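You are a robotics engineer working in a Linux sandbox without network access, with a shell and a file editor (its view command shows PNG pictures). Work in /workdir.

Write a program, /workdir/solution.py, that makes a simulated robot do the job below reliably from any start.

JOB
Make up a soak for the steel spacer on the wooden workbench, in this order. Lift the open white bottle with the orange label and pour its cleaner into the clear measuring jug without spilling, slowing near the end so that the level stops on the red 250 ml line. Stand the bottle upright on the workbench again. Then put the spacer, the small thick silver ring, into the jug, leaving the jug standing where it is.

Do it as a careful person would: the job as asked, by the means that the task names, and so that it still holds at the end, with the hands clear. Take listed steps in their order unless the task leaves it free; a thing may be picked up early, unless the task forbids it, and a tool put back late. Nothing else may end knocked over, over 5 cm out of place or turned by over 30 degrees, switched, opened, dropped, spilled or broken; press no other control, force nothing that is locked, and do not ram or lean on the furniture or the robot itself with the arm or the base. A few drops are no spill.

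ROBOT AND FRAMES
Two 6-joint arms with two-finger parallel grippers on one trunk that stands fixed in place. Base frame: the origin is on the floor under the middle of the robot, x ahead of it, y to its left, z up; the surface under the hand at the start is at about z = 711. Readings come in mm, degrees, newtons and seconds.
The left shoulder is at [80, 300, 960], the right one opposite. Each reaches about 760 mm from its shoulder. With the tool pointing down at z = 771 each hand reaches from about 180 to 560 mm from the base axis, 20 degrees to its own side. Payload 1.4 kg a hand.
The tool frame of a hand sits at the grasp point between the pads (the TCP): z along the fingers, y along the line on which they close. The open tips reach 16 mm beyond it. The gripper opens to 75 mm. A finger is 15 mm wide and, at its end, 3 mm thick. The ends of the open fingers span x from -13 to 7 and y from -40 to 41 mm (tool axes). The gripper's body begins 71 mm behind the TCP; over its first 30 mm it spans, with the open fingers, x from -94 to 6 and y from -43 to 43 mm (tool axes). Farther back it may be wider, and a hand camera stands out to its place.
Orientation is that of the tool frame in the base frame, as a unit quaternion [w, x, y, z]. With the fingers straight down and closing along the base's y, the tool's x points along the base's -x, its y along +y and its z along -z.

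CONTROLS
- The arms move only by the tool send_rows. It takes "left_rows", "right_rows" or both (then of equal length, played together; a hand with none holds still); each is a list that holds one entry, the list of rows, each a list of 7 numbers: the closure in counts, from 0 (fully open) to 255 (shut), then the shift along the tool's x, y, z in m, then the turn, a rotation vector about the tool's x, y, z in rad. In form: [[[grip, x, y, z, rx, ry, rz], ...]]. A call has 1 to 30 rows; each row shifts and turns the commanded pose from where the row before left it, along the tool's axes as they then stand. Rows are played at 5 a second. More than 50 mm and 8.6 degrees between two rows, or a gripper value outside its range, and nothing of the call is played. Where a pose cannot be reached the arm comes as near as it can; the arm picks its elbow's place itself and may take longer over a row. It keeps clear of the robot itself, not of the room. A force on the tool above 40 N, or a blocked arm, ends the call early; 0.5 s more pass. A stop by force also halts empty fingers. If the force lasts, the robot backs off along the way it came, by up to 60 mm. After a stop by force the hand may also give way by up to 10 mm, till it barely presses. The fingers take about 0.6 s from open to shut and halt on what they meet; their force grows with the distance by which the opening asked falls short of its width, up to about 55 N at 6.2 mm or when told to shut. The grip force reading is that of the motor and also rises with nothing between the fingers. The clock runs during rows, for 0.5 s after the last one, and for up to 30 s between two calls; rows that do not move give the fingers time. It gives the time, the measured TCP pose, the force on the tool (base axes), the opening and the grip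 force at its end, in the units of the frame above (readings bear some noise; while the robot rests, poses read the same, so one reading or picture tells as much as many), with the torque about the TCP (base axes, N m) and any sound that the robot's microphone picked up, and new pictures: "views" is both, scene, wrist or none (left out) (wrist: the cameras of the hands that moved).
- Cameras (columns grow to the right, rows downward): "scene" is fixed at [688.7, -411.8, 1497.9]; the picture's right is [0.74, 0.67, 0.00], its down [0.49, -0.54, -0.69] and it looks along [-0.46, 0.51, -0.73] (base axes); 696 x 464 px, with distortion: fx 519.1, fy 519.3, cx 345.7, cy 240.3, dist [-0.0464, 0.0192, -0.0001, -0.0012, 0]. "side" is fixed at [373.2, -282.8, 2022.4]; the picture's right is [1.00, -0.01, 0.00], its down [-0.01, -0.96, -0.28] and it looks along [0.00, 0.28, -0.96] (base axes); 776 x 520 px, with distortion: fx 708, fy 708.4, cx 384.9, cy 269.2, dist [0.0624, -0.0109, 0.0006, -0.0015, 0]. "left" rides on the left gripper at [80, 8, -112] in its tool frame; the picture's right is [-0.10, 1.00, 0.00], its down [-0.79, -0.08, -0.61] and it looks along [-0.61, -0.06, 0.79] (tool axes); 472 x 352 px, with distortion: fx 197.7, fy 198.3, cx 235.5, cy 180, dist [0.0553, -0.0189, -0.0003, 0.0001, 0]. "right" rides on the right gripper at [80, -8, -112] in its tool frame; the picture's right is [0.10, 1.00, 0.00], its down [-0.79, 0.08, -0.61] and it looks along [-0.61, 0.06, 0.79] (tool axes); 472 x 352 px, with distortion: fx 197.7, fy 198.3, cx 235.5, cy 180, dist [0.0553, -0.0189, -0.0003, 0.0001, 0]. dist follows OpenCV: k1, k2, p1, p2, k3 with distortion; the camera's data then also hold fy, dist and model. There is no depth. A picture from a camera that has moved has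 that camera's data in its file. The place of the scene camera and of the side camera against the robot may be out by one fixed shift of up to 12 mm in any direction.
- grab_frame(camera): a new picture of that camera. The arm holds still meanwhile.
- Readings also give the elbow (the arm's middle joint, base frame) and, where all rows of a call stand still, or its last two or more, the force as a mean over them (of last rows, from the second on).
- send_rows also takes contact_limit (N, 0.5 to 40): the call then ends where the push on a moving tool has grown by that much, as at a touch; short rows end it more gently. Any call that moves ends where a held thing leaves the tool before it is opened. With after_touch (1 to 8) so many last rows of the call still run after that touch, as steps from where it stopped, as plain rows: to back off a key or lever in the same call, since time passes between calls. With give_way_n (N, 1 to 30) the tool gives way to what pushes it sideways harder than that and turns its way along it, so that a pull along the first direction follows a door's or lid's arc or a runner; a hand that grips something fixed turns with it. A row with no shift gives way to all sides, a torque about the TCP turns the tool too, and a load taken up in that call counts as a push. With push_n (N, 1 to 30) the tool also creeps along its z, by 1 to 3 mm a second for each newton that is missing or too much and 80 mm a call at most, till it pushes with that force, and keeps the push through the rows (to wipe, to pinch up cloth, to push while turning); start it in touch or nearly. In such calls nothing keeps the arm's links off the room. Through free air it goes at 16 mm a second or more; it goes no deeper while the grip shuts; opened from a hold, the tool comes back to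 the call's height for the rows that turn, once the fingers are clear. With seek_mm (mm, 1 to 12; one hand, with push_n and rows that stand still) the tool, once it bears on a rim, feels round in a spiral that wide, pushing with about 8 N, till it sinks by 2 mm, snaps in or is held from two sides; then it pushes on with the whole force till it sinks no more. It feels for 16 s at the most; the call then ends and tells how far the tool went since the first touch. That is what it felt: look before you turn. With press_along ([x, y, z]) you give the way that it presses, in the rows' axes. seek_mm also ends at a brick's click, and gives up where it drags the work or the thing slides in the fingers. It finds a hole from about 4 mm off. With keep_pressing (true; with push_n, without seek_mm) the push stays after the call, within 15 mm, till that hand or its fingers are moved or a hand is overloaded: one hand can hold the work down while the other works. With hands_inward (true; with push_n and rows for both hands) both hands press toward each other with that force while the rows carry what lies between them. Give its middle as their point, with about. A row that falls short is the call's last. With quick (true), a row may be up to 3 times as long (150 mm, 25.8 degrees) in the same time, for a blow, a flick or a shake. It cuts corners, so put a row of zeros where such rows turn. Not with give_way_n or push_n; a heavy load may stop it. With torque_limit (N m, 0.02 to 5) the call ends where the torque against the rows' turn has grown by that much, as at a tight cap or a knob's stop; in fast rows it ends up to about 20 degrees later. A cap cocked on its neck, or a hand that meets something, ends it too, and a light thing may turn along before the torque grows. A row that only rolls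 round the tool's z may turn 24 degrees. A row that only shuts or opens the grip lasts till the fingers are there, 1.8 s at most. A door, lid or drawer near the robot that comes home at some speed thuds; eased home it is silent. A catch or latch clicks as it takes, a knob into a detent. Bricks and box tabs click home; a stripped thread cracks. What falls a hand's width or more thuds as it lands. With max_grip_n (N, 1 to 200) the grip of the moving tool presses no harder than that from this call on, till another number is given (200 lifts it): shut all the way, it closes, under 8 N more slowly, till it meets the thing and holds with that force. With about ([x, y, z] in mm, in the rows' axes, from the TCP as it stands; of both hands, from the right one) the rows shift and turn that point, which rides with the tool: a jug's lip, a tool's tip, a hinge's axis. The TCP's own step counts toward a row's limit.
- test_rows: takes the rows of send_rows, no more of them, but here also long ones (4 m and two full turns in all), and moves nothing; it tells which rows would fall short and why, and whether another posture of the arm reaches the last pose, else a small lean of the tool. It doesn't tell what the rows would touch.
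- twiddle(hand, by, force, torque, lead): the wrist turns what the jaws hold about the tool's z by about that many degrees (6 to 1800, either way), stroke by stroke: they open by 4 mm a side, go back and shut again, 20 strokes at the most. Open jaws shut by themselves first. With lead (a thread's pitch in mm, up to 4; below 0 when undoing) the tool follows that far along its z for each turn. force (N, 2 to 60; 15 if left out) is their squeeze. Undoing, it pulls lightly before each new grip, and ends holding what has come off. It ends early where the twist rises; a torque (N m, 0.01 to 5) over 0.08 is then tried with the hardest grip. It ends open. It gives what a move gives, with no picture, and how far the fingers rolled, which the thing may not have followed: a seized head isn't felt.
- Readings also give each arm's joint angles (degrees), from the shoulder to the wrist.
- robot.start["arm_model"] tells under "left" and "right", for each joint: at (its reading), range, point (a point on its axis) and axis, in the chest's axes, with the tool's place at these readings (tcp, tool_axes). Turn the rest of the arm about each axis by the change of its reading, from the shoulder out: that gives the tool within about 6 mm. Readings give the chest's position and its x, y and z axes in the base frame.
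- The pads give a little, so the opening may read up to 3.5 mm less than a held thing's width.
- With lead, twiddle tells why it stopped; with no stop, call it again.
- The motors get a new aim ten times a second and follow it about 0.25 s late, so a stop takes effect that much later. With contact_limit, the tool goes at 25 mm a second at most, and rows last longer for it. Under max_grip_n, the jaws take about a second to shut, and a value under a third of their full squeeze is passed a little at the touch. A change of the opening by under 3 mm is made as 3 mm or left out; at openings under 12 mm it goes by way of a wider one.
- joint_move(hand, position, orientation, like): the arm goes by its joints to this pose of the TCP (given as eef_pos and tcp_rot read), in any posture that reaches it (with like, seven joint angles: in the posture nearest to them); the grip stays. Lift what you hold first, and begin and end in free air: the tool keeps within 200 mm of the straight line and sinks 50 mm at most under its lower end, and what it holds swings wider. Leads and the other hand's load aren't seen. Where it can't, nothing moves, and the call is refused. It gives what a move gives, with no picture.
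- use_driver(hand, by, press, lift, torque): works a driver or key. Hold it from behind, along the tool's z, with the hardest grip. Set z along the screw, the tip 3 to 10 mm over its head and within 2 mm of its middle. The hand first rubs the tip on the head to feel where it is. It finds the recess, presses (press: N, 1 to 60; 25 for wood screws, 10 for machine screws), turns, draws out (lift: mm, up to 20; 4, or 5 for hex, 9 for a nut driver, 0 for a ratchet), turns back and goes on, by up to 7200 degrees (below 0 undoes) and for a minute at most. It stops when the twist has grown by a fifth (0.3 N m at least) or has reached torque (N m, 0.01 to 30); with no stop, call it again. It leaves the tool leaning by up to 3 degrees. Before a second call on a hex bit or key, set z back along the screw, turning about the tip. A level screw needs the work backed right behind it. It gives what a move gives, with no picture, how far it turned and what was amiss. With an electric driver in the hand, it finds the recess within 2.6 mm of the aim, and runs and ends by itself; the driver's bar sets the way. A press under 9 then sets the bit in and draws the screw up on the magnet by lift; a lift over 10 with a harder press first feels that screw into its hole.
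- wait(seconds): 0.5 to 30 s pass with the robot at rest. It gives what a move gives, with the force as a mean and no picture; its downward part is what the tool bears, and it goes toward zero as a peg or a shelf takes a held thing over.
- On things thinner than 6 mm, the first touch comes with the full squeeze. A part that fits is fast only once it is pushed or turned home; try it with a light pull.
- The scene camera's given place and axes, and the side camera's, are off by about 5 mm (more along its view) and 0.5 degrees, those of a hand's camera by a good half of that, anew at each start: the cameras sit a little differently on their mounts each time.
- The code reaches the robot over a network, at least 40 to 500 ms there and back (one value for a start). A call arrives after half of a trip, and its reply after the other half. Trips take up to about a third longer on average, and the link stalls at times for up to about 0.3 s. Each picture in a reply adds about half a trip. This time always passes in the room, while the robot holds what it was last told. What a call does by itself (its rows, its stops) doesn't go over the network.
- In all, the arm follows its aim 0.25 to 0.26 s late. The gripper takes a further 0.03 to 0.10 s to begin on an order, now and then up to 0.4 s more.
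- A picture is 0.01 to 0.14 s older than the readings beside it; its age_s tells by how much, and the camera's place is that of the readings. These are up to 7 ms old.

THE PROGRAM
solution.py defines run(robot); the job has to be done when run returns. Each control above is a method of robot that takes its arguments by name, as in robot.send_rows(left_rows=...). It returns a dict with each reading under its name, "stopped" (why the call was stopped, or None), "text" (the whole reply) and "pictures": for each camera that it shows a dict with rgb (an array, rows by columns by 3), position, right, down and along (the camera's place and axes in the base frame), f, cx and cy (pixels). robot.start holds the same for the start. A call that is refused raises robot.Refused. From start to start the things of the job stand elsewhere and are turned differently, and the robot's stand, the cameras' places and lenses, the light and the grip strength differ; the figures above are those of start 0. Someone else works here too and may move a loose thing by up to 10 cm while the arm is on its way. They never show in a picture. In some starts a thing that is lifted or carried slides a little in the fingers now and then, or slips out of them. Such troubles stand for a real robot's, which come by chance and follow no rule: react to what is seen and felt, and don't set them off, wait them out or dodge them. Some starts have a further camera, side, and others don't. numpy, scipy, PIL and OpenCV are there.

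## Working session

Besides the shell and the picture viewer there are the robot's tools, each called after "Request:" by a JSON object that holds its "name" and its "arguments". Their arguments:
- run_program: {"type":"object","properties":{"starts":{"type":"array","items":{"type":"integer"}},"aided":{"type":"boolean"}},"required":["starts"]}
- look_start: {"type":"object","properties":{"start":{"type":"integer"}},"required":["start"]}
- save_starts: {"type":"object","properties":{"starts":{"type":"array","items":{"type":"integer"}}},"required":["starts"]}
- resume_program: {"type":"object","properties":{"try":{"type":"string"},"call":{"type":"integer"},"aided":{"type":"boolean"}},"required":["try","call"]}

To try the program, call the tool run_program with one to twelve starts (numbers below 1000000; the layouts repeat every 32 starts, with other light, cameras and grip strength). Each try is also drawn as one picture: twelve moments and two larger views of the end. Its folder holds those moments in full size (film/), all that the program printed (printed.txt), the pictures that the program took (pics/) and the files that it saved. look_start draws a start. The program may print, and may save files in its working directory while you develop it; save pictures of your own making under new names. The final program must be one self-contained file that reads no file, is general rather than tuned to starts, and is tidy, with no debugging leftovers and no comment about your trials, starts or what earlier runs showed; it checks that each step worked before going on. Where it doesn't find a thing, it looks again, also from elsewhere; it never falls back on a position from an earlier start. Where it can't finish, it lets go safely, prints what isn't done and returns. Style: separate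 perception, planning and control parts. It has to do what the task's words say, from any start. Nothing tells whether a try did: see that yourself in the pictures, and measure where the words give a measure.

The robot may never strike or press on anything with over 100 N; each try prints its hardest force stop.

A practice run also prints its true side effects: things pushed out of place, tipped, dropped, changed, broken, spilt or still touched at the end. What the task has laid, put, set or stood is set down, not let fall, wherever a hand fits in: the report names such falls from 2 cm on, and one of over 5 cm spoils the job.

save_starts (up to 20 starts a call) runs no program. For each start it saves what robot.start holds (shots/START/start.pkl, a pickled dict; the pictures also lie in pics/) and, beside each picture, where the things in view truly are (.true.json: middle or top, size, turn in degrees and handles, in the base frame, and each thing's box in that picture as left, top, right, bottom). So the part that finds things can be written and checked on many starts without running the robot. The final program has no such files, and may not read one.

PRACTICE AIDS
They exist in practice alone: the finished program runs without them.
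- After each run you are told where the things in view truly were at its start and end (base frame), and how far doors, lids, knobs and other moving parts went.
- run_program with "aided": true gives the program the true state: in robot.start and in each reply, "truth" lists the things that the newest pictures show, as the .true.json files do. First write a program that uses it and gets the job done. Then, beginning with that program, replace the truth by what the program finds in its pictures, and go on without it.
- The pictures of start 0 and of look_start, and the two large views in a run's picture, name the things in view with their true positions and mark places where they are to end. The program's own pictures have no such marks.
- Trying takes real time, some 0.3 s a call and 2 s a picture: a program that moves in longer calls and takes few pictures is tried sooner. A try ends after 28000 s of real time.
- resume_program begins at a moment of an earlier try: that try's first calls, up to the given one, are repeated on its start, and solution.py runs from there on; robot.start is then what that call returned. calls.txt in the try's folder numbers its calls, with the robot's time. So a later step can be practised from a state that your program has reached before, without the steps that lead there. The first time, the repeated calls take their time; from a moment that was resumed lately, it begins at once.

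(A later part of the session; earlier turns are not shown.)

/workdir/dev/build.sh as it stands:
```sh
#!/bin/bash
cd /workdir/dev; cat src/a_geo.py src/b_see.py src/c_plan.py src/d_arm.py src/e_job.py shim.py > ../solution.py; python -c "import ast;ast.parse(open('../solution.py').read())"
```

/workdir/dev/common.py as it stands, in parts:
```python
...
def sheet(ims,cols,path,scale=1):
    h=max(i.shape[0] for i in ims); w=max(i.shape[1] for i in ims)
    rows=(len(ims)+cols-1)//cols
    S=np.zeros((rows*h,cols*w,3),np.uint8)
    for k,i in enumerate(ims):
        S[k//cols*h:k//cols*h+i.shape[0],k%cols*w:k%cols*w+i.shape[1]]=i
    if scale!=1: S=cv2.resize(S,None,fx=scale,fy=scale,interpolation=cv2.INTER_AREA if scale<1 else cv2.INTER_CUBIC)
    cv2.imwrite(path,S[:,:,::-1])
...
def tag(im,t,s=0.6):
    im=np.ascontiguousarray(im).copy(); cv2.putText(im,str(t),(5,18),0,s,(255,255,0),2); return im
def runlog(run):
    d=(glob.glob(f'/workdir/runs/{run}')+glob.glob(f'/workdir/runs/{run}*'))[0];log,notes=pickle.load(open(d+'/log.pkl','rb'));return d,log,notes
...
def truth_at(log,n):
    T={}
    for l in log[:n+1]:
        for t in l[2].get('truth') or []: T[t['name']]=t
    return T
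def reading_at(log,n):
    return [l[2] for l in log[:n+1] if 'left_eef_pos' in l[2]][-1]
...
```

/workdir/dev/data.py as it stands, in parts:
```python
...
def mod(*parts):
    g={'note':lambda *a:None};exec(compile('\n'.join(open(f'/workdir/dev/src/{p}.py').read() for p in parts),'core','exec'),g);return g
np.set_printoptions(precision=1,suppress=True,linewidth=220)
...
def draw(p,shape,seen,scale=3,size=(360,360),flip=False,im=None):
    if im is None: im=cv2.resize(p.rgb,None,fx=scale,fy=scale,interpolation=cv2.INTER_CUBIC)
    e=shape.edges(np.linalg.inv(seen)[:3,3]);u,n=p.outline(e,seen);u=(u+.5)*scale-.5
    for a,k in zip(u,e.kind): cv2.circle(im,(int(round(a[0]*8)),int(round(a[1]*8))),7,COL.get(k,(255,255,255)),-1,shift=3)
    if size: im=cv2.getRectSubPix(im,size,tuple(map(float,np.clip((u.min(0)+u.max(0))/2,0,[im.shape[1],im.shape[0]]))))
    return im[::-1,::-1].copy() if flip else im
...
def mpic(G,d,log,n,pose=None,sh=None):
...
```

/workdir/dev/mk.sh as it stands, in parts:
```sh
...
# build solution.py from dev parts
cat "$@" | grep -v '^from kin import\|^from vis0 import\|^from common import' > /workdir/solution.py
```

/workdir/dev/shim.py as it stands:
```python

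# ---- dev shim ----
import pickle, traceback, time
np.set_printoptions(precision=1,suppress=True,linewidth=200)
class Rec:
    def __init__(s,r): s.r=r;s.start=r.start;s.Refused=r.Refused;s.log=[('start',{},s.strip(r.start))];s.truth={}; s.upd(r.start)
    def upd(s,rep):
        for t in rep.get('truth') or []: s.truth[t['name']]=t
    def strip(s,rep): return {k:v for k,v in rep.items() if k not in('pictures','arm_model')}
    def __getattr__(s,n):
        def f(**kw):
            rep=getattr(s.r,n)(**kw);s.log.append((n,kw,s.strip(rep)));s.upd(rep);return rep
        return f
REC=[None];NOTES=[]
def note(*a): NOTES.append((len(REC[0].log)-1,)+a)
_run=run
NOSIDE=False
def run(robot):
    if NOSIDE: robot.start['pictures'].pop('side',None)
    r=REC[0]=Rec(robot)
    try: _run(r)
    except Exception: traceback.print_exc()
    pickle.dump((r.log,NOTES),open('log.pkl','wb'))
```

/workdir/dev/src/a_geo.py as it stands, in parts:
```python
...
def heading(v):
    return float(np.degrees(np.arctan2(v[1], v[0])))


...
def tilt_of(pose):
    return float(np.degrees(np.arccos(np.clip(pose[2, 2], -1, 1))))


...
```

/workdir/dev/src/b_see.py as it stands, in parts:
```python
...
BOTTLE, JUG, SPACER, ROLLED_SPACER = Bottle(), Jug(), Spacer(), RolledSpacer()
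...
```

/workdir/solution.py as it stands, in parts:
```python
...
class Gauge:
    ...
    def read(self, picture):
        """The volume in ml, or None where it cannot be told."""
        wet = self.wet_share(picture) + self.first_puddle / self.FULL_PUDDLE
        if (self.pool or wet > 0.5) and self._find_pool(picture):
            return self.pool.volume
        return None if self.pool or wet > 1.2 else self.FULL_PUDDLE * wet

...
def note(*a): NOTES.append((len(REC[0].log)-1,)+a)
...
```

Request:
{"name": "run_program", "arguments": {"starts": [106,110,122], "aided": true}}

```text
start 106: the program ran to its end; ended at 271 s after 262 calls; force stops 0; side effects: none; picture: runs/032_start106/film.png
truly, at the start (base frame, mm): bath cleaner bottle middle [493.0, -81.0, 835.0], turned -21.0 degrees; measuring jug middle [518.0, 79.0, 783.0], turned 18.0 degrees; wooden workbench top [710.0, -37.0, 711.0], turned -90.0 degrees; thick steel spacer middle [451.0, 305.0, 720.0], turned -4.0 degrees; lid middle [550.0, -330.0, 723.0], turned -90.0 degrees; red bar bush middle [670.0, -300.0, 733.0], turned -90.0 degrees; red bar bush middle [660.0, -210.0, 733.0], turned -90.0 degrees; vice jaw middle [360.0, -620.0, 781.0], slid to 0.0 (shut 0.0, open 80.0); long end link nut middle [650.0, 95.0, 759.0], turned -90.0 degrees; vice screw bar middle [285.0, -620.0, 757.0], turned to 0.0 degrees (shut 0.0, open 200.0); two-core probe lead middle [718.0, 393.0, 714.0]; red test probe middle [650.0, 553.0, 722.0], turned 90.0 degrees; steel parts dish middle [640.0, -570.0, 732.0], turned -90.0 degrees; grease tub lid middle [780.0, -380.0, 760.0], turned -90.0 degrees; long end link middle [650.0, -6.0, 742.0], turned -90.0 degrees; short end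 link nut middle [715.0, -60.0, 759.0], turned 90.0 degrees
truly, at the end (base frame, mm): bath cleaner bottle middle [506.0, -87.0, 835.0], turned 49.0 degrees; measuring jug middle [518.0, 79.0, 783.0], turned 18.0 degrees; wooden workbench top [710.0, -37.0, 711.0], turned -90.0 degrees; thick steel spacer middle [496.0, 75.0, 724.0], turned -29.0 degrees; vice jaw middle [360.0, -620.0, 781.0], slid to 0.0 (shut 0.0, open 80.0); vice screw bar middle [285.0, -620.0, 757.0], turned to 0.0 degrees (shut 0.0, open 200.0); lid middle [550.0, -330.0, 723.0], turned -90.0 degrees
truly, parts that move: vice jaw slides from 0 (shut) to 80 (open) mm: 0 at the start, 0 to 0 on the way, 0 at the end; vice screw bar turns from 0 (shut) to 200 (open) degrees: 0 at the start, 0 to 0 on the way, 0 at the end; parts bath run key slides from 0 (shut) to 2 (open) mm: -0 at the start, -0 to -0 on the way, -0 at the end; parts scale tare button slides from 0 (shut) to 2 (open) mm: -0 at the start, -0 to -0 on the way, -0 at the end; test supply power key slides from 0 (shut) to 2 (open) mm: -0 at the start, -0 to -0 on the way, -0 at the end
inject off bottle 286 48
inject off jug 93 69
Starting the step again: the jug seems to have been moved.
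The jug holds 261 ml.
inject off jug 172 43
inject off spacer 141 43
Starting the step again: the spacer is not seen where it was.

start 110: the program ran to its end; ended at 289 s after 275 calls; force stops 0; side effects: none; picture: runs/032_start110/film.png
truly, at the start (base frame, mm): bath cleaner bottle middle [383.0, -254.0, 835.0], turned 161.0 degrees; measuring jug middle [437.0, -89.0, 783.0], turned 76.0 degrees; wooden workbench top [660.0, -137.0, 711.0], turned -90.0 degrees; thick steel spacer middle [359.0, 84.0, 720.0], turned 134.0 degrees; red bar bush middle [610.0, -310.0, 733.0], turned -90.0 degrees; lid middle [500.0, -430.0, 723.0], turned -90.0 degrees; red bar bush middle [620.0, -400.0, 733.0], turned -90.0 degrees; short end link nut middle [665.0, -160.0, 759.0], turned 90.0 degrees; long end link middle [600.0, -106.0, 742.0], turned -90.0 degrees; red test probe middle [600.0, 453.0, 722.0], turned 90.0 degrees; short end link middle [665.0, -84.0, 742.0], turned 90.0 degrees; grease tub lid middle [730.0, -480.0, 760.0], turned -90.0 degrees; two-core probe lead middle [668.0, 293.0, 714.0]; grease tub middle [730.0, -480.0, 736.0], turned -90.0 degrees; parts bath run key middle [789.0, -228.0, 741.0], slid to -0.0 (shut 0.0, open 2.0); long end link nut middle [600.0, -5.0, 759.0], turned -90.0 degrees
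truly, at the end (base frame, mm): bath cleaner bottle middle [393.0, -259.0, 835.0], turned -125.0 degrees; measuring jug middle [437.0, -89.0, 783.0], turned 76.0 degrees; wooden workbench top [660.0, -137.0, 711.0], turned -90.0 degrees; thick steel spacer middle [427.0, -97.0, 724.0], turned 123.0 degrees; lid middle [500.0, -430.0, 723.0], turned -90.0 degrees; vice jaw middle [310.0, -720.0, 781.0], slid to 0.0 (shut 0.0, open 80.0); vice screw bar middle [235.0, -720.0, 757.0], turned to 0.0 degrees (shut 0.0, open 200.0); red test probe middle [600.0, 453.0, 722.0], turned 90.0 degrees; red bar bush middle [620.0, -400.0, 733.0], turned -90.0 degrees; red bar bush middle [610.0, -310.0, 733.0], turned -90.0 degrees
truly, parts that move: parts bath run key slides from 0 (shut) to 2 (open) mm: -0 at the start, -0 to -0 on the way, -0 at the end; vice jaw slides from 0 (shut) to 80 (open) mm: 0 at the start, 0 to 0 on the way, 0 at the end; test supply power key slides from 0 (shut) to 2 (open) mm: -0 at the start, -0 to -0 on the way, -0 at the end; vice screw bar turns from 0 (shut) to 200 (open) degrees: 0 at the start, 0 to 0 on the way, 0 at the end; parts scale tare button slides from 0 (shut) to 2 (open) mm: -0 at the start, -0 to -0 on the way, -0 at the end
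inject off bottle 100 37
inject off jug 192 71
Starting the step again: the jug seems to have been moved.
The jug holds 250 ml.
inject off jug 351 64
inject off spacer 134 35
Starting the step again: the jug is not seen where it was.
inject off jug 326 60
Starting the step again: the jug is not seen where it was.

start 122: the program ran to its end; ended at 312 s after 288 calls; force stops 0; side effects: none; picture: runs/032_start122/film.png
truly, at the start (base frame, mm): bath cleaner bottle middle [377.0, -252.0, 835.0], turned 51.0 degrees; measuring jug middle [433.0, -42.0, 783.0], turned -111.0 degrees; wooden workbench top [660.0, -137.0, 711.0], turned -90.0 degrees; thick steel spacer middle [468.0, 196.0, 720.0], turned -156.0 degrees; red bar bush middle [610.0, -310.0, 733.0], turned -90.0 degrees; lid middle [500.0, -430.0, 723.0], turned -90.0 degrees; red bar bush middle [620.0, -400.0, 733.0], turned -90.0 degrees; short end link nut middle [665.0, -160.0, 759.0], turned 90.0 degrees; long end link middle [600.0, -106.0, 742.0], turned -90.0 degrees; red test probe middle [600.0, 453.0, 722.0], turned 90.0 degrees; short end link middle [665.0, -84.0, 742.0], turned 90.0 degrees; grease tub lid middle [730.0, -480.0, 760.0], turned -90.0 degrees; two-core probe lead middle [668.0, 293.0, 714.0]; grease tub middle [730.0, -480.0, 736.0], turned -90.0 degrees; parts bath run key middle [789.0, -228.0, 741.0], slid to -0.0 (shut 0.0, open 2.0); long end link nut middle [600.0, -5.0, 759.0], turned -90.0 degrees
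truly, at the end (base frame, mm): bath cleaner bottle middle [377.0, -255.0, 835.0], turned 36.0 degrees; measuring jug middle [433.0, -42.0, 783.0], turned -111.0 degrees; wooden workbench top [660.0, -137.0, 711.0], turned -90.0 degrees; thick steel spacer middle [439.0, -28.0, 724.0], turned 177.0 degrees; lid middle [500.0, -430.0, 723.0], turned -90.0 degrees; vice jaw middle [310.0, -720.0, 781.0], slid to 0.0 (shut 0.0, open 80.0); vice screw bar middle [235.0, -720.0, 757.0], turned to 0.0 degrees (shut 0.0, open 200.0); red test probe middle [600.0, 453.0, 722.0], turned 90.0 degrees; red bar bush middle [620.0, -400.0, 733.0], turned -90.0 degrees; red bar bush middle [610.0, -310.0, 733.0], turned -90.0 degrees
truly, parts that move: parts bath run key slides from 0 (shut) to 2 (open) mm: -0 at the start, -0 to -0 on the way, -0 at the end; vice jaw slides from 0 (shut) to 80 (open) mm: 0 at the start, 0 to 0 on the way, 0 at the end; test supply power key slides from 0 (shut) to 2 (open) mm: -0 at the start, -0 to -0 on the way, -0 at the end; vice screw bar turns from 0 (shut) to 200 (open) degrees: 0 at the start, 0 to 0 on the way, 0 at the end; parts scale tare button slides from 0 (shut) to 2 (open) mm: -0 at the start, -0 to -0 on the way, -0 at the end
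inject off bottle 237 84
Starting the step again: the bottle is not seen where it was.
inject off jug 7 71
Starting the step again: the jug is not seen where it was.
Starting the step again: a move ended early (stopped in row 5 (right hand): the held thing left the tool; the commanded pose is now the measured one).
The jug holds 250 ml.
inject off jug 228 75
inject off spacer 268 85
Starting the step again: the spacer is not seen where it was.
```

```bash
cd /workdir/dev; cat > t79.py <<'E'
from data import *
for run in sys.argv[1].split(','):
    d,log,notes=runlog(run);print(run)
    for n in notes:
        if n[1]=='pour' and n[7]>1: print(n[0],'t %.1f cmd %.1f tilt %.1f vol %.1f flow %.1f'%(n[2],n[3],n[4],n[7],n[8]))
        if n[1]=='volume': print(n)
E
OMP_NUM_THREADS=1 python t79.py 032_start106,031_start128; cat t42.py | head -40
```

```text
032_start106
135 t 139.3 cmd 81.3 tilt 81.4 vol 1.2 flow 0.5
137 t 142.3 cmd 82.4 tilt 82.7 vol 2.0 flow 0.5
139 t 143.3 cmd 83.5 tilt 83.8 vol 2.0 flow 0.2
141 t 144.4 cmd 84.6 tilt 84.8 vol 2.0 flow 0.0
143 t 145.7 cmd 85.9 tilt 86.0 vol 1.9 flow 0.0
145 t 146.8 cmd 87.1 tilt 87.5 vol 2.0 flow 0.0
147 t 147.8 cmd 88.4 tilt 89.1 vol 59.1 flow 26.8
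149 t 149.1 cmd 88.4 tilt 89.2 vol 117.2 flow 49.9
151 t 150.4 cmd 86.3 tilt 88.3 vol 139.5 flow 30.9
153 t 151.6 cmd 85.1 tilt 87.5 vol 159.8 flow 17.0
155 t 152.8 cmd 85.4 tilt 87.5 vol 165.9 flow 11.0
157 t 153.9 cmd 85.9 tilt 88.0 vol 169.5 flow 4.2
159 t 155.1 cmd 86.6 tilt 88.0 vol 178.1 flow 5.4
161 t 156.2 cmd 87.1 tilt 88.0 vol 184.3 flow 6.5
163 t 157.4 cmd 87.6 tilt 88.1 vol 187.2 flow 3.9
165 t 158.6 cmd 88.1 tilt 88.5 vol 194.2 flow 4.1
167 t 159.7 cmd 88.6 tilt 88.8 vol 200.6 flow 5.8
169 t 160.9 cmd 89.0 tilt 89.4 vol 208.8 flow 6.4
171 t 162.0 cmd 89.3 tilt 89.6 vol 217.6 flow 7.4
173 t 163.2 cmd 89.5 tilt 89.5 vol 226.1 flow 7.5
175 t 164.3 cmd 89.5 tilt 89.4 vol 231.7 flow 6.2
177 t 165.5 cmd 89.5 tilt 89.4 vol 237.3 flow 4.9
179 t 166.6 cmd 89.6 tilt 89.5 vol 239.9 flow 3.6
181 t 167.8 cmd 89.7 tilt 90.3 vol 237.7 flow 0.2
183 t 168.9 cmd 90.2 tilt 90.6 vol 246.1 flow 2.6
185 t 170.1 cmd 90.3 tilt 90.7 vol 255.1 flow 7.5
(190, 'volume', np.float64(261.2533883112242))
031_start128
146 t 151.4 cmd 85.2 tilt 85.6 vol 2.9 flow 1.4
148 t 152.4 cmd 86.1 tilt 86.5 vol 13.0 flow 6.5
150 t 153.4 cmd 86.6 tilt 87.1 vol 23.8 flow 10.5
152 t 154.5 cmd 87.1 tilt 87.6 vol 39.5 flow 12.7
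154 t 155.6 cmd 87.6 tilt 88.1 vol 54.0 flow 13.7
156 t 156.7 cmd 88.0 tilt 88.1 vol 67.5 flow 12.7
158 t 157.7 cmd 88.5 tilt 89.0 vol 79.2 flow 12.0
160 t 158.8 cmd 89.0 tilt 89.4 vol 103.6 flow 17.3
162 t 159.9 cmd 89.3 tilt 89.5 vol 115.6 flow 16.6
164 t 160.9 cmd 89.7 tilt 90.3 vol 131.9 flow 13.5
166 t 162.0 cmd 90.1 tilt 90.6 vol 155.3 flow 18.9
168 t 163.1 cmd 90.4 tilt 90.7 vol 171.6 flow 18.0
170 t 164.2 cmd 90.5 tilt 91.1 vol 184.2 flow 13.1
172 t 165.3 cmd 90.7 tilt 91.1 vol 194.7 flow 10.5
174 t 166.4 cmd 91.0 tilt 91.1 vol 205.6 flow 9.7
176 t 167.5 cmd 91.2 tilt 91.1 vol 215.6 flow 9.5
178 t 168.5 cmd 91.2 tilt 91.1 vol 223.0 flow 8.3
180 t 169.6 cmd 91.2 tilt 91.1 vol 224.2 flow 4.0
182 t 170.7 cmd 91.5 tilt 91.7 vol 231.1 flow 3.7
184 t 171.7 cmd 91.7 tilt 91.7 vol 236.8 flow 6.0
186 t 172.8 cmd 91.7 tilt 91.7 vol 244.4 flow 6.4
(191, 'volume', np.float64(244.3333870242553))
"""unwrap the jug's near wall in the last gauge pictures; red line height vs waterline height"""
from data import *;G=mod('a_geo','b_see','c_plan');globals().update(G)
ims=[]
for d in sorted(sum([glob.glob('/workdir/runs/%s_*'%r) for r in sys.argv[1].split(',')],[])):
    log,notes=pickle.load(open(d+'/log.pkl','rb'))
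    v=[n for n in notes if n[1]=='volume']
    if not v: continue
    gs=[n for n in notes if n[1]=='gauge' and n[0]<=v[-1][0]][-3:];g=gs[-1]
    rgb=np.mean([getpic(d,n[0])['rgb'].astype(np.float32) for n in gs],0)
    P=Picture(getpic(d,g[0]),False);seen=turn(*g[3][:3])@g[2]@shift(*g[3][3:6]);eye=inv(seen)[:3,3]
    z=np.arange(60,15,-.25)[:,None];an=heading(eye)+np.arange(-62,62,.5)[None]
    W=Loft([4,145],[48,48+.078*141]);px=P.project(apply(seen,W.surface(z,an))).astype(np.float32)
    U=cv2.remap(rgb,px,None,cv2.INTER_CUBIC)
    red=U[...,0]-U[...,1];red=red-cv2.blur(red,(1,41));band=cv2.blur(red,(31,3))[60:130]
    r,c=np.unravel_index(band.argmax(),band.shape)
    if band.max()<9: continue
    cs=np.s_[max(c-20,0):c+20];prof=np.maximum(red[60+r-16:60+r+17,cs].mean(1),0)**2;zr=prof@z[60+r-16:60+r+17,0]/prof.sum()
    # waterline: strongest bright-over-dark step, per column block away from the mark, as a plane through the block centres
    B=cv2.blur(U.sum(-1),(15,1));st=B[:-4]-B[4:];zz=z[2:-2,0];cols=np.arange(15,235,6)
    zw=np.array([zz[70+st[70:115,k].argmax()] for k in cols]);ok=abs(cols-c)>28;A=np.c_[np.ones(len(cols)),cols/100]
    for _ in range(4):
        co=np.linalg.lstsq(A[ok],zw[ok],rcond=None)[0];ok=(abs(cols-c)>28)&(abs(zw-A@co)<max(.6,1.5*np.median(abs(zw-A@co))))
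    w=co@[1,c/100]
    print(d.split('/')[-1],'gauge %.0f red %.1f water %.1f -> %.0f ml'%(v[-1][2],zr,w,250+8.03*(w-zr)),'score %.0f col %d'%(band.max(),c))
    im=(255*(np.clip(U,0,255)/255.)**0.7).astype(np.uint8);im=np.ascontiguousarray(im)
    for zz_,col in((zr,(255,0,0)),(w,(0,255,0))): y=int((60-zz_)*4);cv2.line(im,(0,y),(8,y),col);cv2.line(im,(240,y),(248,y),col)
    ims.append(tag(im,'%s %.0f'%(d.split('start')[-1],v[-1][2])))
sheet(ims,5,'/workdir/v/a.png',1.1)
```

```bash
cd /workdir/runs; grep -h "jug holds" 019_*/printed.txt 02[1-9]_*/printed.txt 03*/printed.txt | awk '{print $4}' | sort -n | tr '\n' ' '; echo; grep -H "jug holds" 029*/printed.txt 03*/printed.txt | sed 's/printed.txt:The jug holds//' | tr '\n' ' '
```

```text
243 243 244 244 244 245 245 245 245 245 245 245 246 246 246 246 246 246 246 247 247 247 247 247 247 247 247 247 248 248 248 249 250 250 250 250 250 251 251 251 252 252 252 253 253 253 254 255 255 257 258 261 261 
029_start105/ 247 ml. 029_start121/ 257 ml. 029_start122/ 250 ml. 029_start123/ 251 ml. 029_start124/ 247 ml. 029_start125/ 255 ml. 029_start126/ 247 ml. 029_start127/ 253 ml. 030_start105/ 254 ml. 030_start116/ 255 ml. 030_start128/ 258 ml. 030_start129/ 245 ml. 031_start128/ 244 ml. 031_start129/ 251 ml. 032_start106/ 261 ml. 032_start110/ 250 ml. 032_start122/ 250 ml. 
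```

```bash
cd /workdir/dev; bash build.sh; echo "NOSIDE=True" >> ../solution.py
```

```text
(no output)
```

Request:
{"name": "run_program", "arguments": {"starts": [112,116,130,131,132,134], "aided": true}}

```text
start 112: the program ran to its end; ended at 299 s after 198 calls; force stops 0; side effects: none; picture: runs/033_start112/film.png
truly, at the start (base frame, mm): bath cleaner bottle middle [371.0, -299.0, 835.0], turned 98.0 degrees; measuring jug middle [445.0, -47.0, 783.0], turned -120.0 degrees; wooden workbench top [660.0, -87.0, 711.0], turned -90.0 degrees; thick steel spacer middle [466.0, 312.0, 720.0], turned 76.0 degrees; lid middle [500.0, -380.0, 723.0], turned -90.0 degrees; red bar bush middle [610.0, -260.0, 733.0], turned -90.0 degrees; red bar bush middle [620.0, -350.0, 733.0], turned -90.0 degrees; short end link nut middle [665.0, -110.0, 759.0], turned 90.0 degrees; grease tub lid middle [730.0, -430.0, 760.0], turned -90.0 degrees; grease tub middle [730.0, -430.0, 736.0], turned -90.0 degrees; long end link middle [600.0, -56.0, 742.0], turned -90.0 degrees; two-core probe lead middle [668.0, 343.0, 714.0]; red test probe middle [600.0, 503.0, 722.0], turned 90.0 degrees; short end link middle [665.0, -34.0, 742.0], turned 90.0 degrees; parts bath run key middle [789.0, -178.0, 741.0], slid to -0.0 (shut 0.0, open 2.0); long end link nut middle [600.0, 45.0, 759.0], turned -90.0 degrees
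truly, at the end (base frame, mm): bath cleaner bottle middle [377.0, -297.0, 835.0], turned 45.0 degrees; measuring jug middle [445.0, -47.0, 783.0], turned -120.0 degrees; wooden workbench top [660.0, -87.0, 711.0], turned -90.0 degrees; thick steel spacer middle [445.0, -27.0, 724.0], turned 33.0 degrees; vice jaw middle [310.0, -670.0, 781.0], slid to 0.0 (shut 0.0, open 80.0); lid middle [500.0, -380.0, 723.0], turned -90.0 degrees; vice screw bar middle [235.0, -670.0, 757.0], turned to 0.0 degrees (shut 0.0, open 200.0); red bar bush middle [620.0, -350.0, 733.0], turned -90.0 degrees; red bar bush middle [610.0, -260.0, 733.0], turned -90.0 degrees
truly, parts that move: parts bath run key slides from 0 (shut) to 2 (open) mm: -0 at the start, -0 to -0 on the way, -0 at the end; vice jaw slides from 0 (shut) to 80 (open) mm: 0 at the start, 0 to 0 on the way, 0 at the end; vice screw bar turns from 0 (shut) to 200 (open) degrees: 0 at the start, 0 to 0 on the way, 0 at the end; test supply power key slides from 0 (shut) to 2 (open) mm: -0 at the start, -0 to -0 on the way, -0 at the end; parts scale tare button slides from 0 (shut) to 2 (open) mm: -0 at the start, -0 to -0 on the way, -0 at the end
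The jug holds 251 ml.

start 116: the program ran to its end; ended at 307 s after 241 calls; force stops 0; side effects: none; picture: runs/033_start116/film.png
truly, at the start (base frame, mm): bath cleaner bottle middle [439.0, -302.0, 835.0], turned -8.0 degrees; measuring jug middle [465.0, -13.0, 783.0], turned 33.0 degrees; wooden workbench top [660.0, -137.0, 711.0], turned -90.0 degrees; thick steel spacer middle [334.0, 126.0, 720.0], turned -167.0 degrees; vice jaw middle [310.0, -720.0, 781.0], slid to 0.0 (shut 0.0, open 80.0); vice screw bar middle [235.0, -720.0, 757.0], turned to 0.0 degrees (shut 0.0, open 200.0); lid middle [500.0, -430.0, 723.0], turned -90.0 degrees; red test probe middle [600.0, 453.0, 722.0], turned 90.0 degrees; two-core probe lead middle [668.0, 293.0, 714.0]; steel parts dish middle [590.0, -670.0, 732.0], turned -90.0 degrees; long end link nut middle [600.0, -5.0, 759.0], turned -90.0 degrees; test supply power key middle [755.0, 374.0, 738.0], slid to -0.0 (shut 0.0, open 2.0); red bar bush middle [620.0, -400.0, 733.0], turned -90.0 degrees; red bar bush middle [610.0, -310.0, 733.0], turned -90.0 degrees
truly, at the end (base frame, mm): bath cleaner bottle middle [448.0, -301.0, 835.0], turned 29.0 degrees; measuring jug middle [465.0, -13.0, 783.0], turned 33.0 degrees; wooden workbench top [660.0, -137.0, 711.0], turned -90.0 degrees; thick steel spacer middle [444.0, -25.0, 724.0], turned -175.0 degrees; lid middle [500.0, -430.0, 723.0], turned -90.0 degrees; vice jaw middle [310.0, -720.0, 781.0], slid to 0.0 (shut 0.0, open 80.0); vice screw bar middle [235.0, -720.0, 757.0], turned to 0.0 degrees (shut 0.0, open 200.0); red test probe middle [600.0, 453.0, 722.0], turned 90.0 degrees; red bar bush middle [620.0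, -400.0, 733.0], turned -90.0 degrees; red bar bush middle [610.0, -310.0, 733.0], turned -90.0 degrees
truly, parts that move: vice jaw slides from 0 (shut) to 80 (open) mm: 0 at the start, 0 to 0 on the way, 0 at the end; vice screw bar turns from 0 (shut) to 200 (open) degrees: 0 at the start, 0 to 0 on the way, 0 at the end; test supply power key slides from 0 (shut) to 2 (open) mm: -0 at the start, -0 to -0 on the way, -0 at the end; parts bath run key slides from 0 (shut) to 2 (open) mm: -0 at the start, -0 to -0 on the way, -0 at the end; parts scale tare button slides from 0 (shut) to 2 (open) mm: -0 at the start, -0 to -0 on the way, -0 at the end
Starting the step again: the fingers missed the bottle's neck.
The jug holds 247 ml.

start 130: the program ran to its end; ended at 209 s after 211 calls; force stops 0; side effects: none; picture: runs/033_start130/film.png
truly, at the start (base frame, mm): bath cleaner bottle middle [434.0, -171.0, 835.0], turned -30.0 degrees; measuring jug middle [500.0, 44.0, 783.0], turned 96.0 degrees; wooden workbench top [660.0, -87.0, 711.0], turned -90.0 degrees; thick steel spacer middle [368.0, 201.0, 720.0], turned -40.0 degrees; lid middle [500.0, -380.0, 723.0], turned -90.0 degrees; red bar bush middle [610.0, -260.0, 733.0], turned -90.0 degrees; red bar bush middle [620.0, -350.0, 733.0], turned -90.0 degrees; two-core probe lead middle [668.0, 343.0, 714.0]; red test probe middle [600.0, 503.0, 722.0], turned 90.0 degrees; long end link nut middle [600.0, 45.0, 759.0], turned -90.0 degrees; short end link nut middle [665.0, -110.0, 759.0], turned 90.0 degrees; long end link middle [600.0, -56.0, 742.0], turned -90.0 degrees; grease tub lid middle [730.0, -430.0, 760.0], turned -90.0 degrees; grease tub middle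 [730.0, -430.0, 736.0], turned -90.0 degrees; short end link middle [665.0, -34.0, 742.0], turned 90.0 degrees; steel parts dish middle [590.0, -620.0, 732.0], turned -90.0 degrees
truly, at the end (base frame, mm): bath cleaner bottle middle [448.0, -170.0, 835.0], turned 55.0 degrees; measuring jug middle [500.0, 44.0, 783.0], turned 96.0 degrees; wooden workbench top [660.0, -87.0, 711.0], turned -90.0 degrees; thick steel spacer middle [499.0, 30.0, 724.0], turned -54.0 degrees; lid middle [500.0, -380.0, 723.0], turned -90.0 degrees; red test probe middle [600.0, 503.0, 722.0], turned 90.0 degrees; red bar bush middle [620.0, -350.0, 733.0], turned -90.0 degrees; red bar bush middle [610.0, -260.0, 733.0], turned -90.0 degrees
truly, parts that move: test supply power key slides from 0 (shut) to 2 (open) mm: -0 at the start, -0 to -0 on the way, -0 at the end; parts scale tare button slides from 0 (shut) to 2 (open) mm: -0 at the start, -0 to -0 on the way, -0 at the end; parts bath run key slides from 0 (shut) to 2 (open) mm: -0 at the start, -0 to -0 on the way, -0 at the end; vice jaw slides from 0 (shut) to 80 (open) mm: 0 at the start, 0 to 0 on the way, 0 at the end; vice screw bar turns from 0 (shut) to 200 (open) degrees: 0 at the start, 0 to 0 on the way, 0 at the end
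The jug holds 250 ml.

start 131: the program ran to its end; ended at 238 s after 210 calls; force stops 0; side effects: none; picture: runs/033_start131/film.png
truly, at the start (base frame, mm): bath cleaner bottle middle [373.0, -251.0, 835.0], turned -70.0 degrees; measuring jug middle [499.0, -67.0, 783.0], turned -84.0 degrees; wooden workbench top [660.0, -87.0, 711.0], turned -90.0 degrees; thick steel spacer middle [518.0, 134.0, 720.0], turned 75.0 degrees; lid middle [500.0, -380.0, 723.0], turned -90.0 degrees; red bar bush middle [610.0, -260.0, 733.0], turned -90.0 degrees; red bar bush middle [620.0, -350.0, 733.0], turned -90.0 degrees; short end link nut middle [665.0, -110.0, 759.0], turned 90.0 degrees; grease tub lid middle [730.0, -430.0, 760.0], turned -90.0 degrees; grease tub middle [730.0, -430.0, 736.0], turned -90.0 degrees; long end link middle [600.0, -56.0, 742.0], turned -90.0 degrees; two-core probe lead middle [668.0, 343.0, 714.0]; red test probe middle [600.0, 503.0, 722.0], turned 90.0 degrees; short end link middle [665.0, -34.0, 742.0], turned 90.0 degrees; parts bath run key middle [789.0, -178.0, 741.0], slid to -0.0 (shut 0.0, open 2.0); long end link nut middle [600.0, 45.0, 759.0], turned -90.0 degrees
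truly, at the end (base frame, mm): bath cleaner bottle middle [385.0, -253.0, 835.0], turned -125.0 degrees; measuring jug middle [499.0, -67.0, 783.0], turned -84.0 degrees; wooden workbench top [660.0, -87.0, 711.0], turned -90.0 degrees; thick steel spacer middle [501.0, -61.0, 724.0], turned 38.0 degrees; vice jaw middle [310.0, -670.0, 781.0], slid to 0.0 (shut 0.0, open 80.0); lid middle [500.0, -380.0, 723.0], turned -90.0 degrees; vice screw bar middle [235.0, -670.0, 757.0], turned to 0.0 degrees (shut 0.0, open 200.0); red test probe middle [600.0, 503.0, 722.0], turned 90.0 degrees; red bar bush middle [620.0, -350.0, 733.0], turned -90.0 degrees; red bar bush middle [610.0, -260.0, 733.0], turned -90.0 degrees
truly, parts that move: parts bath run key slides from 0 (shut) to 2 (open) mm: -0 at the start, -0 to -0 on the way, -0 at the end; vice jaw slides from 0 (shut) to 80 (open) mm: 0 at the start, 0 to 0 on the way, 0 at the end; vice screw bar turns from 0 (shut) to 200 (open) degrees: 0 at the start, 0 to 0 on the way, 0 at the end; parts scale tare button slides from 0 (shut) to 2 (open) mm: -0 at the start, -0 to -0 on the way, -0 at the end; test supply power key slides from 0 (shut) to 2 (open) mm: -0 at the start, -0 to -0 on the way, -0 at the end
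The jug holds 250 ml.

start 132: the program ran to its end; ended at 221 s after 187 calls; force stops 0; side effects: none; picture: runs/033_start132/film.png
truly, at the start (base frame, mm): bath cleaner bottle middle [407.0, -195.0, 835.0], turned -136.0 degrees; measuring jug middle [462.0, 96.0, 783.0], turned -68.0 degrees; wooden workbench top [660.0, -87.0, 711.0], turned -90.0 degrees; thick steel spacer middle [481.0, 318.0, 720.0], turned -97.0 degrees; lid middle [500.0, -380.0, 723.0], turned -90.0 degrees; red bar bush middle [610.0, -260.0, 733.0], turned -90.0 degrees; red bar bush middle [620.0, -350.0, 733.0], turned -90.0 degrees; two-core probe lead middle [668.0, 343.0, 714.0]; red test probe middle [600.0, 503.0, 722.0], turned 90.0 degrees; long end link nut middle [600.0, 45.0, 759.0], turned -90.0 degrees; short end link nut middle [665.0, -110.0, 759.0], turned 90.0 degrees; long end link middle [600.0, -56.0, 742.0], turned -90.0 degrees; grease tub lid middle [730.0, -430.0, 760.0], turned -90.0 degrees; grease tub middle [730.0, -430.0, 736.0], turned -90.0 degrees; vice jaw middle [310.0, -670.0, 781.0], slid to 0.0 (shut 0.0, open 80.0); short end link middle [665.0, -34.0, 742.0], turned 90.0 degrees
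truly, at the end (base frame, mm): bath cleaner bottle middle [421.0, -191.0, 835.0], turned -135.0 degrees; measuring jug middle [462.0, 96.0, 783.0], turned -68.0 degrees; wooden workbench top [660.0, -87.0, 711.0], turned -90.0 degrees; thick steel spacer middle [469.0, 106.0, 724.0], turned -124.0 degrees; vice jaw middle [310.0, -670.0, 781.0], slid to 0.0 (shut 0.0, open 80.0); lid middle [500.0, -380.0, 723.0], turned -90.0 degrees; vice screw bar middle [235.0, -670.0, 757.0], turned to 0.0 degrees (shut 0.0, open 200.0); red test probe middle [600.0, 503.0, 722.0], turned 90.0 degrees; red bar bush middle [620.0, -350.0, 733.0], turned -90.0 degrees; red bar bush middle [610.0, -260.0, 733.0], turned -90.0 degrees
truly, parts that move: vice jaw slides from 0 (shut) to 80 (open) mm: 0 at the start, 0 to 0 on the way, 0 at the end; vice screw bar turns from 0 (shut) to 200 (open) degrees: 0 at the start, 0 to 0 on the way, 0 at the end; test supply power key slides from 0 (shut) to 2 (open) mm: -0 at the start, -0 to -0 on the way, -0 at the end; parts scale tare button slides from 0 (shut) to 2 (open) mm: -0 at the start, -0 to -0 on the way, -0 at the end; parts bath run key slides from 0 (shut) to 2 (open) mm: -0 at the start, -0 to -0 on the way, -0 at the end
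The jug holds 250 ml.

start 134: the program ran to its end; ended at 222 s after 204 calls; force stops 0; side effects: none; picture: runs/033_start134/film.png
truly, at the start (base frame, mm): bath cleaner bottle middle [456.0, -252.0, 835.0], turned -130.0 degrees; measuring jug middle [520.0, 43.0, 783.0], turned 70.0 degrees; wooden workbench top [710.0, -37.0, 711.0], turned -90.0 degrees; thick steel spacer middle [573.0, 332.0, 720.0], turned 80.0 degrees; lid middle [550.0, -330.0, 723.0], turned -90.0 degrees; vice jaw middle [360.0, -620.0, 781.0], slid to 0.0 (shut 0.0, open 80.0); vice screw bar middle [285.0, -620.0, 757.0], turned to 0.0 degrees (shut 0.0, open 200.0); long end link nut middle [650.0, 95.0, 759.0], turned -90.0 degrees; two-core probe lead middle [718.0, 393.0, 714.0]; red test probe middle [650.0, 553.0, 722.0], turned 90.0 degrees; red bar bush middle [670.0, -300.0, 733.0], turned -90.0 degrees; red bar bush middle [660.0, -210.0, 733.0], turned -90.0 degrees; long end link middle [650.0, -6.0, 742.0], turned -90.0 degrees
truly, at the end (base frame, mm): bath cleaner bottle middle [471.0, -252.0, 835.0], turned -127.0 degrees; measuring jug middle [520.0, 43.0, 783.0], turned 70.0 degrees; wooden workbench top [710.0, -37.0, 711.0], turned -90.0 degrees; thick steel spacer middle [520.0, 28.0, 724.0], turned 47.0 degrees; vice jaw middle [360.0, -620.0, 781.0], slid to 0.0 (shut 0.0, open 80.0); vice screw bar middle [285.0, -620.0, 757.0], turned to 0.0 degrees (shut 0.0, open 200.0); lid middle [550.0, -330.0, 723.0], turned -90.0 degrees
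truly, parts that move: vice jaw slides from 0 (shut) to 80 (open) mm: 0 at the start, 0 to 0 on the way, 0 at the end; vice screw bar turns from 0 (shut) to 200 (open) degrees: 0 at the start, 0 to 0 on the way, 0 at the end; parts scale tare button slides from 0 (shut) to 2 (open) mm: -0 at the start, -0 to -0 on the way, -0 at the end; parts bath run key slides from 0 (shut) to 2 (open) mm: -0 at the start, -0 to -0 on the way, -0 at the end; test supply power key slides from 0 (shut) to 2 (open) mm: -0 at the start, -0 to -0 on the way, -0 at the end
The jug holds 252 ml.
```

```bash
cd /workdir/dev; cat > final.py <<'E'
"""src without the note() lines -> ../solution.py, with a check for unused names"""
import re,ast,collections
text=''.join(open(f'/workdir/dev/src/{p}.py').read() for p in('a_geo','b_see','c_plan','d_arm','e_job'))
text=re.sub(r'(?m)^ *note\(.*\)\n','',text)
text=text.replace('\n\n# ====','\n\n\n# ====').replace('\n\n\n\n# ====','\n\n\n# ====')
open('/workdir/solution.py','w').write(text)
tree=ast.parse(text);used=collections.Counter()
for n in ast.walk(tree):
    if isinstance(n,ast.Name) and isinstance(n.ctx,ast.Load): used[n.id]+=1
    if isinstance(n,ast.Attribute) and isinstance(n.ctx,ast.Load): used[n.attr]+=1
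for n in ast.walk(tree):
    name=n.name if isinstance(n,(ast.FunctionDef,ast.ClassDef)) else n.id if isinstance(n,ast.Name) and isinstance(n.ctx,ast.Store) else n.attr if isinstance(n,ast.Attribute) and isinstance(n.ctx,ast.Store) else (n.asname or n.name) if isinstance(n,ast.alias) else None
    if name and not used[name] and not name.startswith('_'*2) and name!='_': print('unused',name,n.lineno)
for f in ast.walk(tree):
    if isinstance(f,ast.FunctionDef):
        loads={n.id for n in ast.walk(f) if isinstance(n,ast.Name) and isinstance(n.ctx,ast.Load)}
        stores={n.id for n in ast.walk(f) if isinstance(n,ast.Name) and isinstance(n.ctx,ast.Store)}|{a.arg for a in f.args.args}
        if stores-loads-{'_','self'}: print('local unused',f.name,stores-loads-{'_','self'})
L=text.splitlines();print(len(L),'lines; longest',sorted(((len(l),i+1) for i,l in enumerate(L)),reverse=True)[:25])
E
python final.py; grep -n "note\|pickle\|open(\|truth\|trial" ../solution.py; grep -n -B3 -A3 "^# ====" ../solution.py | head -60; python -c "import pyflakes" ; python -c "import pycodestyle"
```

```text
local unused patches {'eye'}
local unused patches {'eye'}
local unused patches {'eye'}
local unused edges {'eye', 'detail'}
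local unused seen_at {'picture'}
1738 lines; longest [(125, 1530), (125, 918), (125, 844), (124, 1360), (124, 1289), (124, 1160), (124, 995), (124, 881), (124, 784), (124, 684), (122, 1276), (122, 825), (122, 771), (121, 773), (121, 698), (121, 400), (121, 382), (121, 306), (121, 232), (120, 1683), (120, 1087), (120, 1027), (120, 852), (120, 591), (120, 489)]
16-    """A step could not be done."""
17-
18-
19:# ======================================================================================
20-# Geometry and arm kinematics
21:# ======================================================================================
22-
23-def shift(x=0.0, y=0.0, z=0.0):
24-    pose = np.eye(4)
--
172-                         for f, a in zip(self.frames(q), axes)])
173-
174-
175:# ======================================================================================
176-# Perception
177:# ======================================================================================
178-
179-BENCH = 711.0
180-RED, GREEN, BLUE, WARM, GREY, WHITE, ORANGE, CLEAR = range(8)
--
936-        return None if self.pool or wet > 1.2 else self.FULL_PUDDLE * wet
937-
938-
939:# ======================================================================================
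940-# Planning
941:# ======================================================================================
942-
943-OPEN = 75.0
944-SAFE_HEIGHT = BENCH + 300
--
1174-    return [inv(jug) @ pose for pose in poses(pitch)]
1175-
1176-
1177:# ======================================================================================
1178-# Control
1179:# ======================================================================================
1180-
1181-class Link:
1182-    """The robot's controls, with the newest readings."""Traceback (most recent call last):
  File "<string>", line 1, in <module>
    import pyflakes
ModuleNotFoundError: No module named 'pyflakes'
Traceback (most recent call last):
  File "<string>", line 1, in <module>
    import pycodestyle
ModuleNotFoundError: No module named 'pycodestyle'
```

```bash
cd /workdir/dev; cat > t80.py <<'E'
from data import *;G=mod('a_geo','b_see','c_plan');globals().update(G)
d,log,notes=runlog('033_start116');ims=[]
for n in notes:
    if n[0]>70: break
    if n[1]=='find': print(n[0],'find',n[2],n[3][:3,3],round(heading(n[3][:,0])),n[4:])
    elif n[1]=='look':
        print(n[0],'look',n[2],n[4][:3,3],'q',round(n[5],2),'tilt',round(tilt_of(n[4]),1),'truth',truth_at(log,n[0])['bath cleaner bottle']['centre'])
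        if len(ims)<4: p=mpic(G,d,log,n[0],n[3]);ims.append(tag(draw(p,BOTTLE,inv(p.pose)@n[4],1.3,None),n[0]))
    elif n[1] in('trouble','neck','plan','body'): print(n,reading_at(log,n[0])['right_eef_pos'])
sheet(ims,2,'/workdir/v/a.png')
E
OMP_NUM_THREADS=1 python t80.py
```

```text
5 find jug [433.2 -34.5 711. ] 0 (np.True_, 0)
5 find bottle [ 423.9 -319.6  711. ] 171 (np.True_, 0)
(5, 'plan', -8.767131719389155, np.float64(48.687201102593576)) [309.6, -424.4, 1020.5]
8 look bottle [ 436.2 -312.8  710.2] q 0.73 tilt 1.8 truth [439.0, -302.0, 835.0]
12 look bottle [ 436.6 -310.8  710.7] q 0.69 tilt 1.8 truth [439.0, -302.0, 835.0]
(17, 'neck', 37.6) [440.2, -303.7, 938.6]
23 find jug [433.4 -34.3 711. ] 0 (np.True_, 0)
25 find bottle [ 432.2 -320.1  711. ] 72 (np.True_, 1)
(25, 'plan', 72.17227317267981, np.float64(-32.26698576755856)) [307.2, -420.4, 1015.7]
28 look bottle [ 434.9 -291.8  708.3] q 0.42 tilt 3.8 truth [443.0, -303.0, 835.0]
32 look bottle [ 458.9 -307.3  689.5] q 0.36 tilt 2.9 truth [443.0, -303.0, 835.0]
(37, 'neck', 45.8) [451.9, -304.1, 921.2]
(37, 'trouble', "the fingers missed the bottle's neck") [451.9, -304.1, 921.2]
42 find jug [440.3 -36.2 711. ] 0 (np.True_, 0)
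42 find bottle [ 434.5 -321.9  711. ] -152 (np.True_, 0)
(42, 'plan', 27.725182275598833, 0.0) [306.9, -422.1, 1019.7]
45 look bottle [ 433.4 -309.6  698.3] q 0.64 tilt 4.2 truth [446.0, -304.0, 835.0]
50 look bottle [ 438.3 -310.5  698.7] q 0.49 tilt 3.9 truth [446.0, -304.0, 835.0]
55 look bottle [ 441.3 -309.7  700.1] q 0.44 tilt 3.6 truth [446.0, -304.0, 835.0]
60 look bottle [ 442.3 -306.6  699.1] q 0.45 tilt 4.1 truth [446.0, -304.0, 835.0]
(64, 'body', 59.1) [449.1, -305.3, 827.1]
65 find jug [439.7 -36.7 711. ] 0 (np.True_, 0)
70 look jug [448.2 -26.9 714.6] q 0.3 tilt 3.0 truth [450.0, -304.0, 836.0]
```

View /workdir/v/a.png

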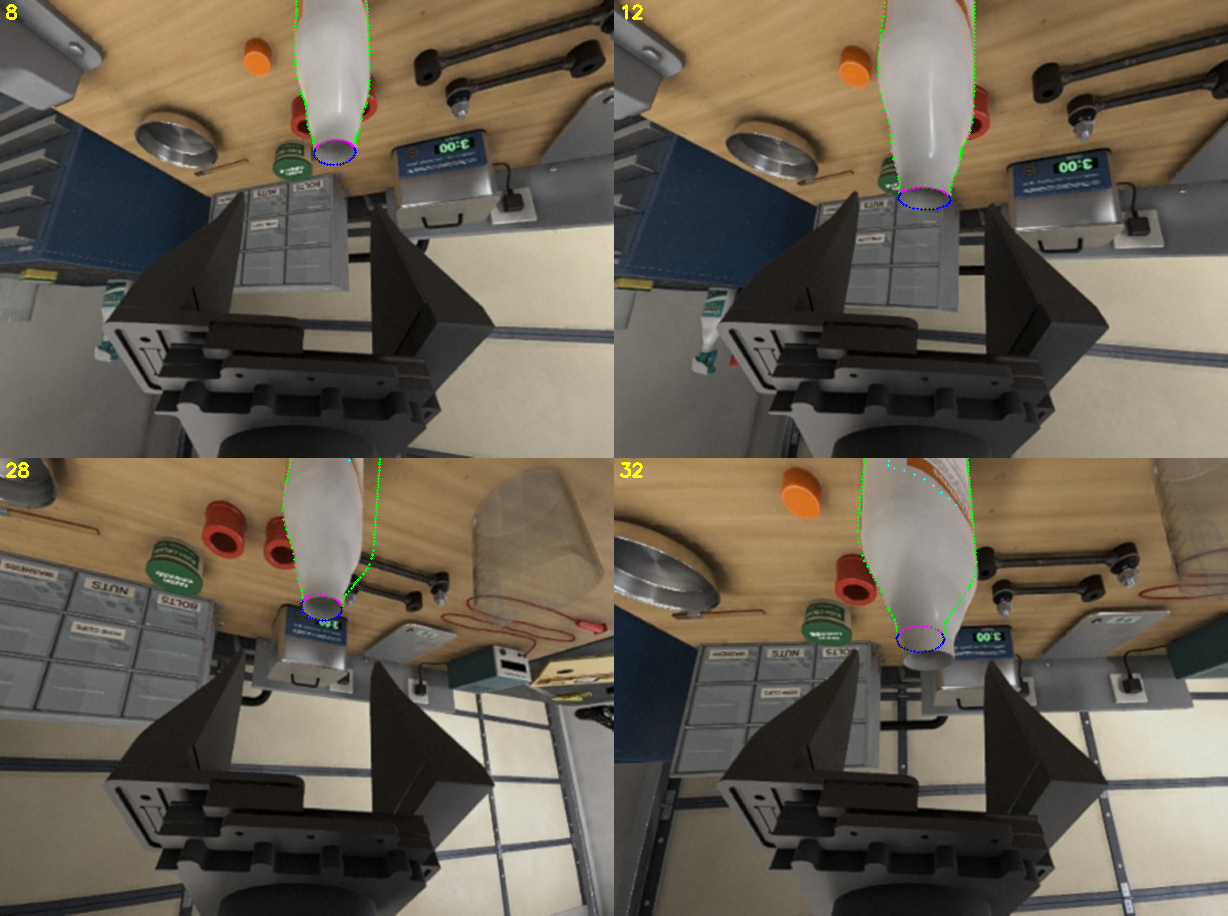

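```bash
cd /workdir/dev; awk 'length>120 && $0 !~ /note\(/ {print FILENAME":"FNR": "$0}' src/*.py
```

```text
src/b_see.py:59:     "dark": (lambda i, o: level_off(o[..., GREEN] - i[..., GREEN], 0.15), lambda i, o: ramp(light_step(o, i), 0.1, 0.3)),
src/b_see.py:133:         """A copy that shows bare wood wherever nothing has changed since an earlier picture, except round the points."""
src/b_see.py:209:         return self.surface(np.linspace(self.z[0], top or self.z[-1], 30)[:, None], np.arange(0, 360, 15)).reshape(-1, 3)
src/b_see.py:227:         z, angle = np.meshgrid(np.arange(self.z[0] + step / 2, self.z[-1], step), np.linspace(0, 360, 49), indexing="ij")
src/b_see.py:511:         moves = shift_each(cls.STEP * (np.indices((cls.CELL,) * 2).reshape(2, -1).T - cls.CELL // 2) @ picture.pose[:2, :3])
src/b_see.py:525:         """The pose that the pictures and their score maps agree on, its score and how many times it outdoes the next."""
src/b_see.py:598:     """The share of a thing, given by points, that has given way to bare wood between two pictures of a camera at rest."""
src/b_see.py:600:     patch, clear = before.patch(points), cv2.erode(before.maps[..., CLEAR] * after.maps[..., CLEAR], np.ones((7, 7))) > 0
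src/b_see.py:611:     then, now = then[rows, columns], np.pad(now, reach, "edge")[rows + reach + steps[:, :1], columns + reach + steps[:, 1:]]
src/b_see.py:653:     x, quality = best_of(fit(pictures, Fingers(opening), lambda x, p: inv(twist(x)) @ mounts[p], [3, 3, 3, 0.3, 0.3, 0.3],
src/b_see.py:672:                              (7, 5, 4, 3, 2, 2), np.r_[start, 0, 0, 0]) for start in starts for variant in BOTTLE.variants())
src/b_see.py:710:         return without_specks(wet)[self.first.patch(self._disc(75))].sum() / self.first.patch(self._disc(Pool.RADIUS)).sum()
src/b_see.py:748:             found, quality = best_of(self._fit_pool(picture, self.places[-1], self.pool.level + rise) for rise in (0, 5, 12))
src/c_plan.py:58:     hidden = [sum(picture.hidden_share(bench, chain.blocks(pose, OPEN)) for picture in pictures) for pose in (over, beside)]
src/c_plan.py:223:         room = min(jug_clearance(apply(pose(option), points), jug), clearance(apply(pose(option), points), bottle, 50, 250))
src/d_arm.py:101:         return np.nan_to_num(np.clip(np.where(abs(way) > self.TOLERANCE, pulling, held), -self.MOST_LEAD, self.MOST_LEAD))
src/d_arm.py:114:             return [reachable(self.chain, shift(z=up) @ pose, up) for up in np.arange(height - pose[2, 3], 10, -45.0)[::-1]]
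src/e_job.py:27:             offset = weights @ [(pose - seen)[:3, 3] for (_, pose), (seen, _) in zip(things, fits)] / (weights.sum() + 0.02)
src/e_job.py:200:         self.due = ["pour the cleaner up to the 250 ml line", "stand the bottle on the bench", "put the spacer into the jug"]
```

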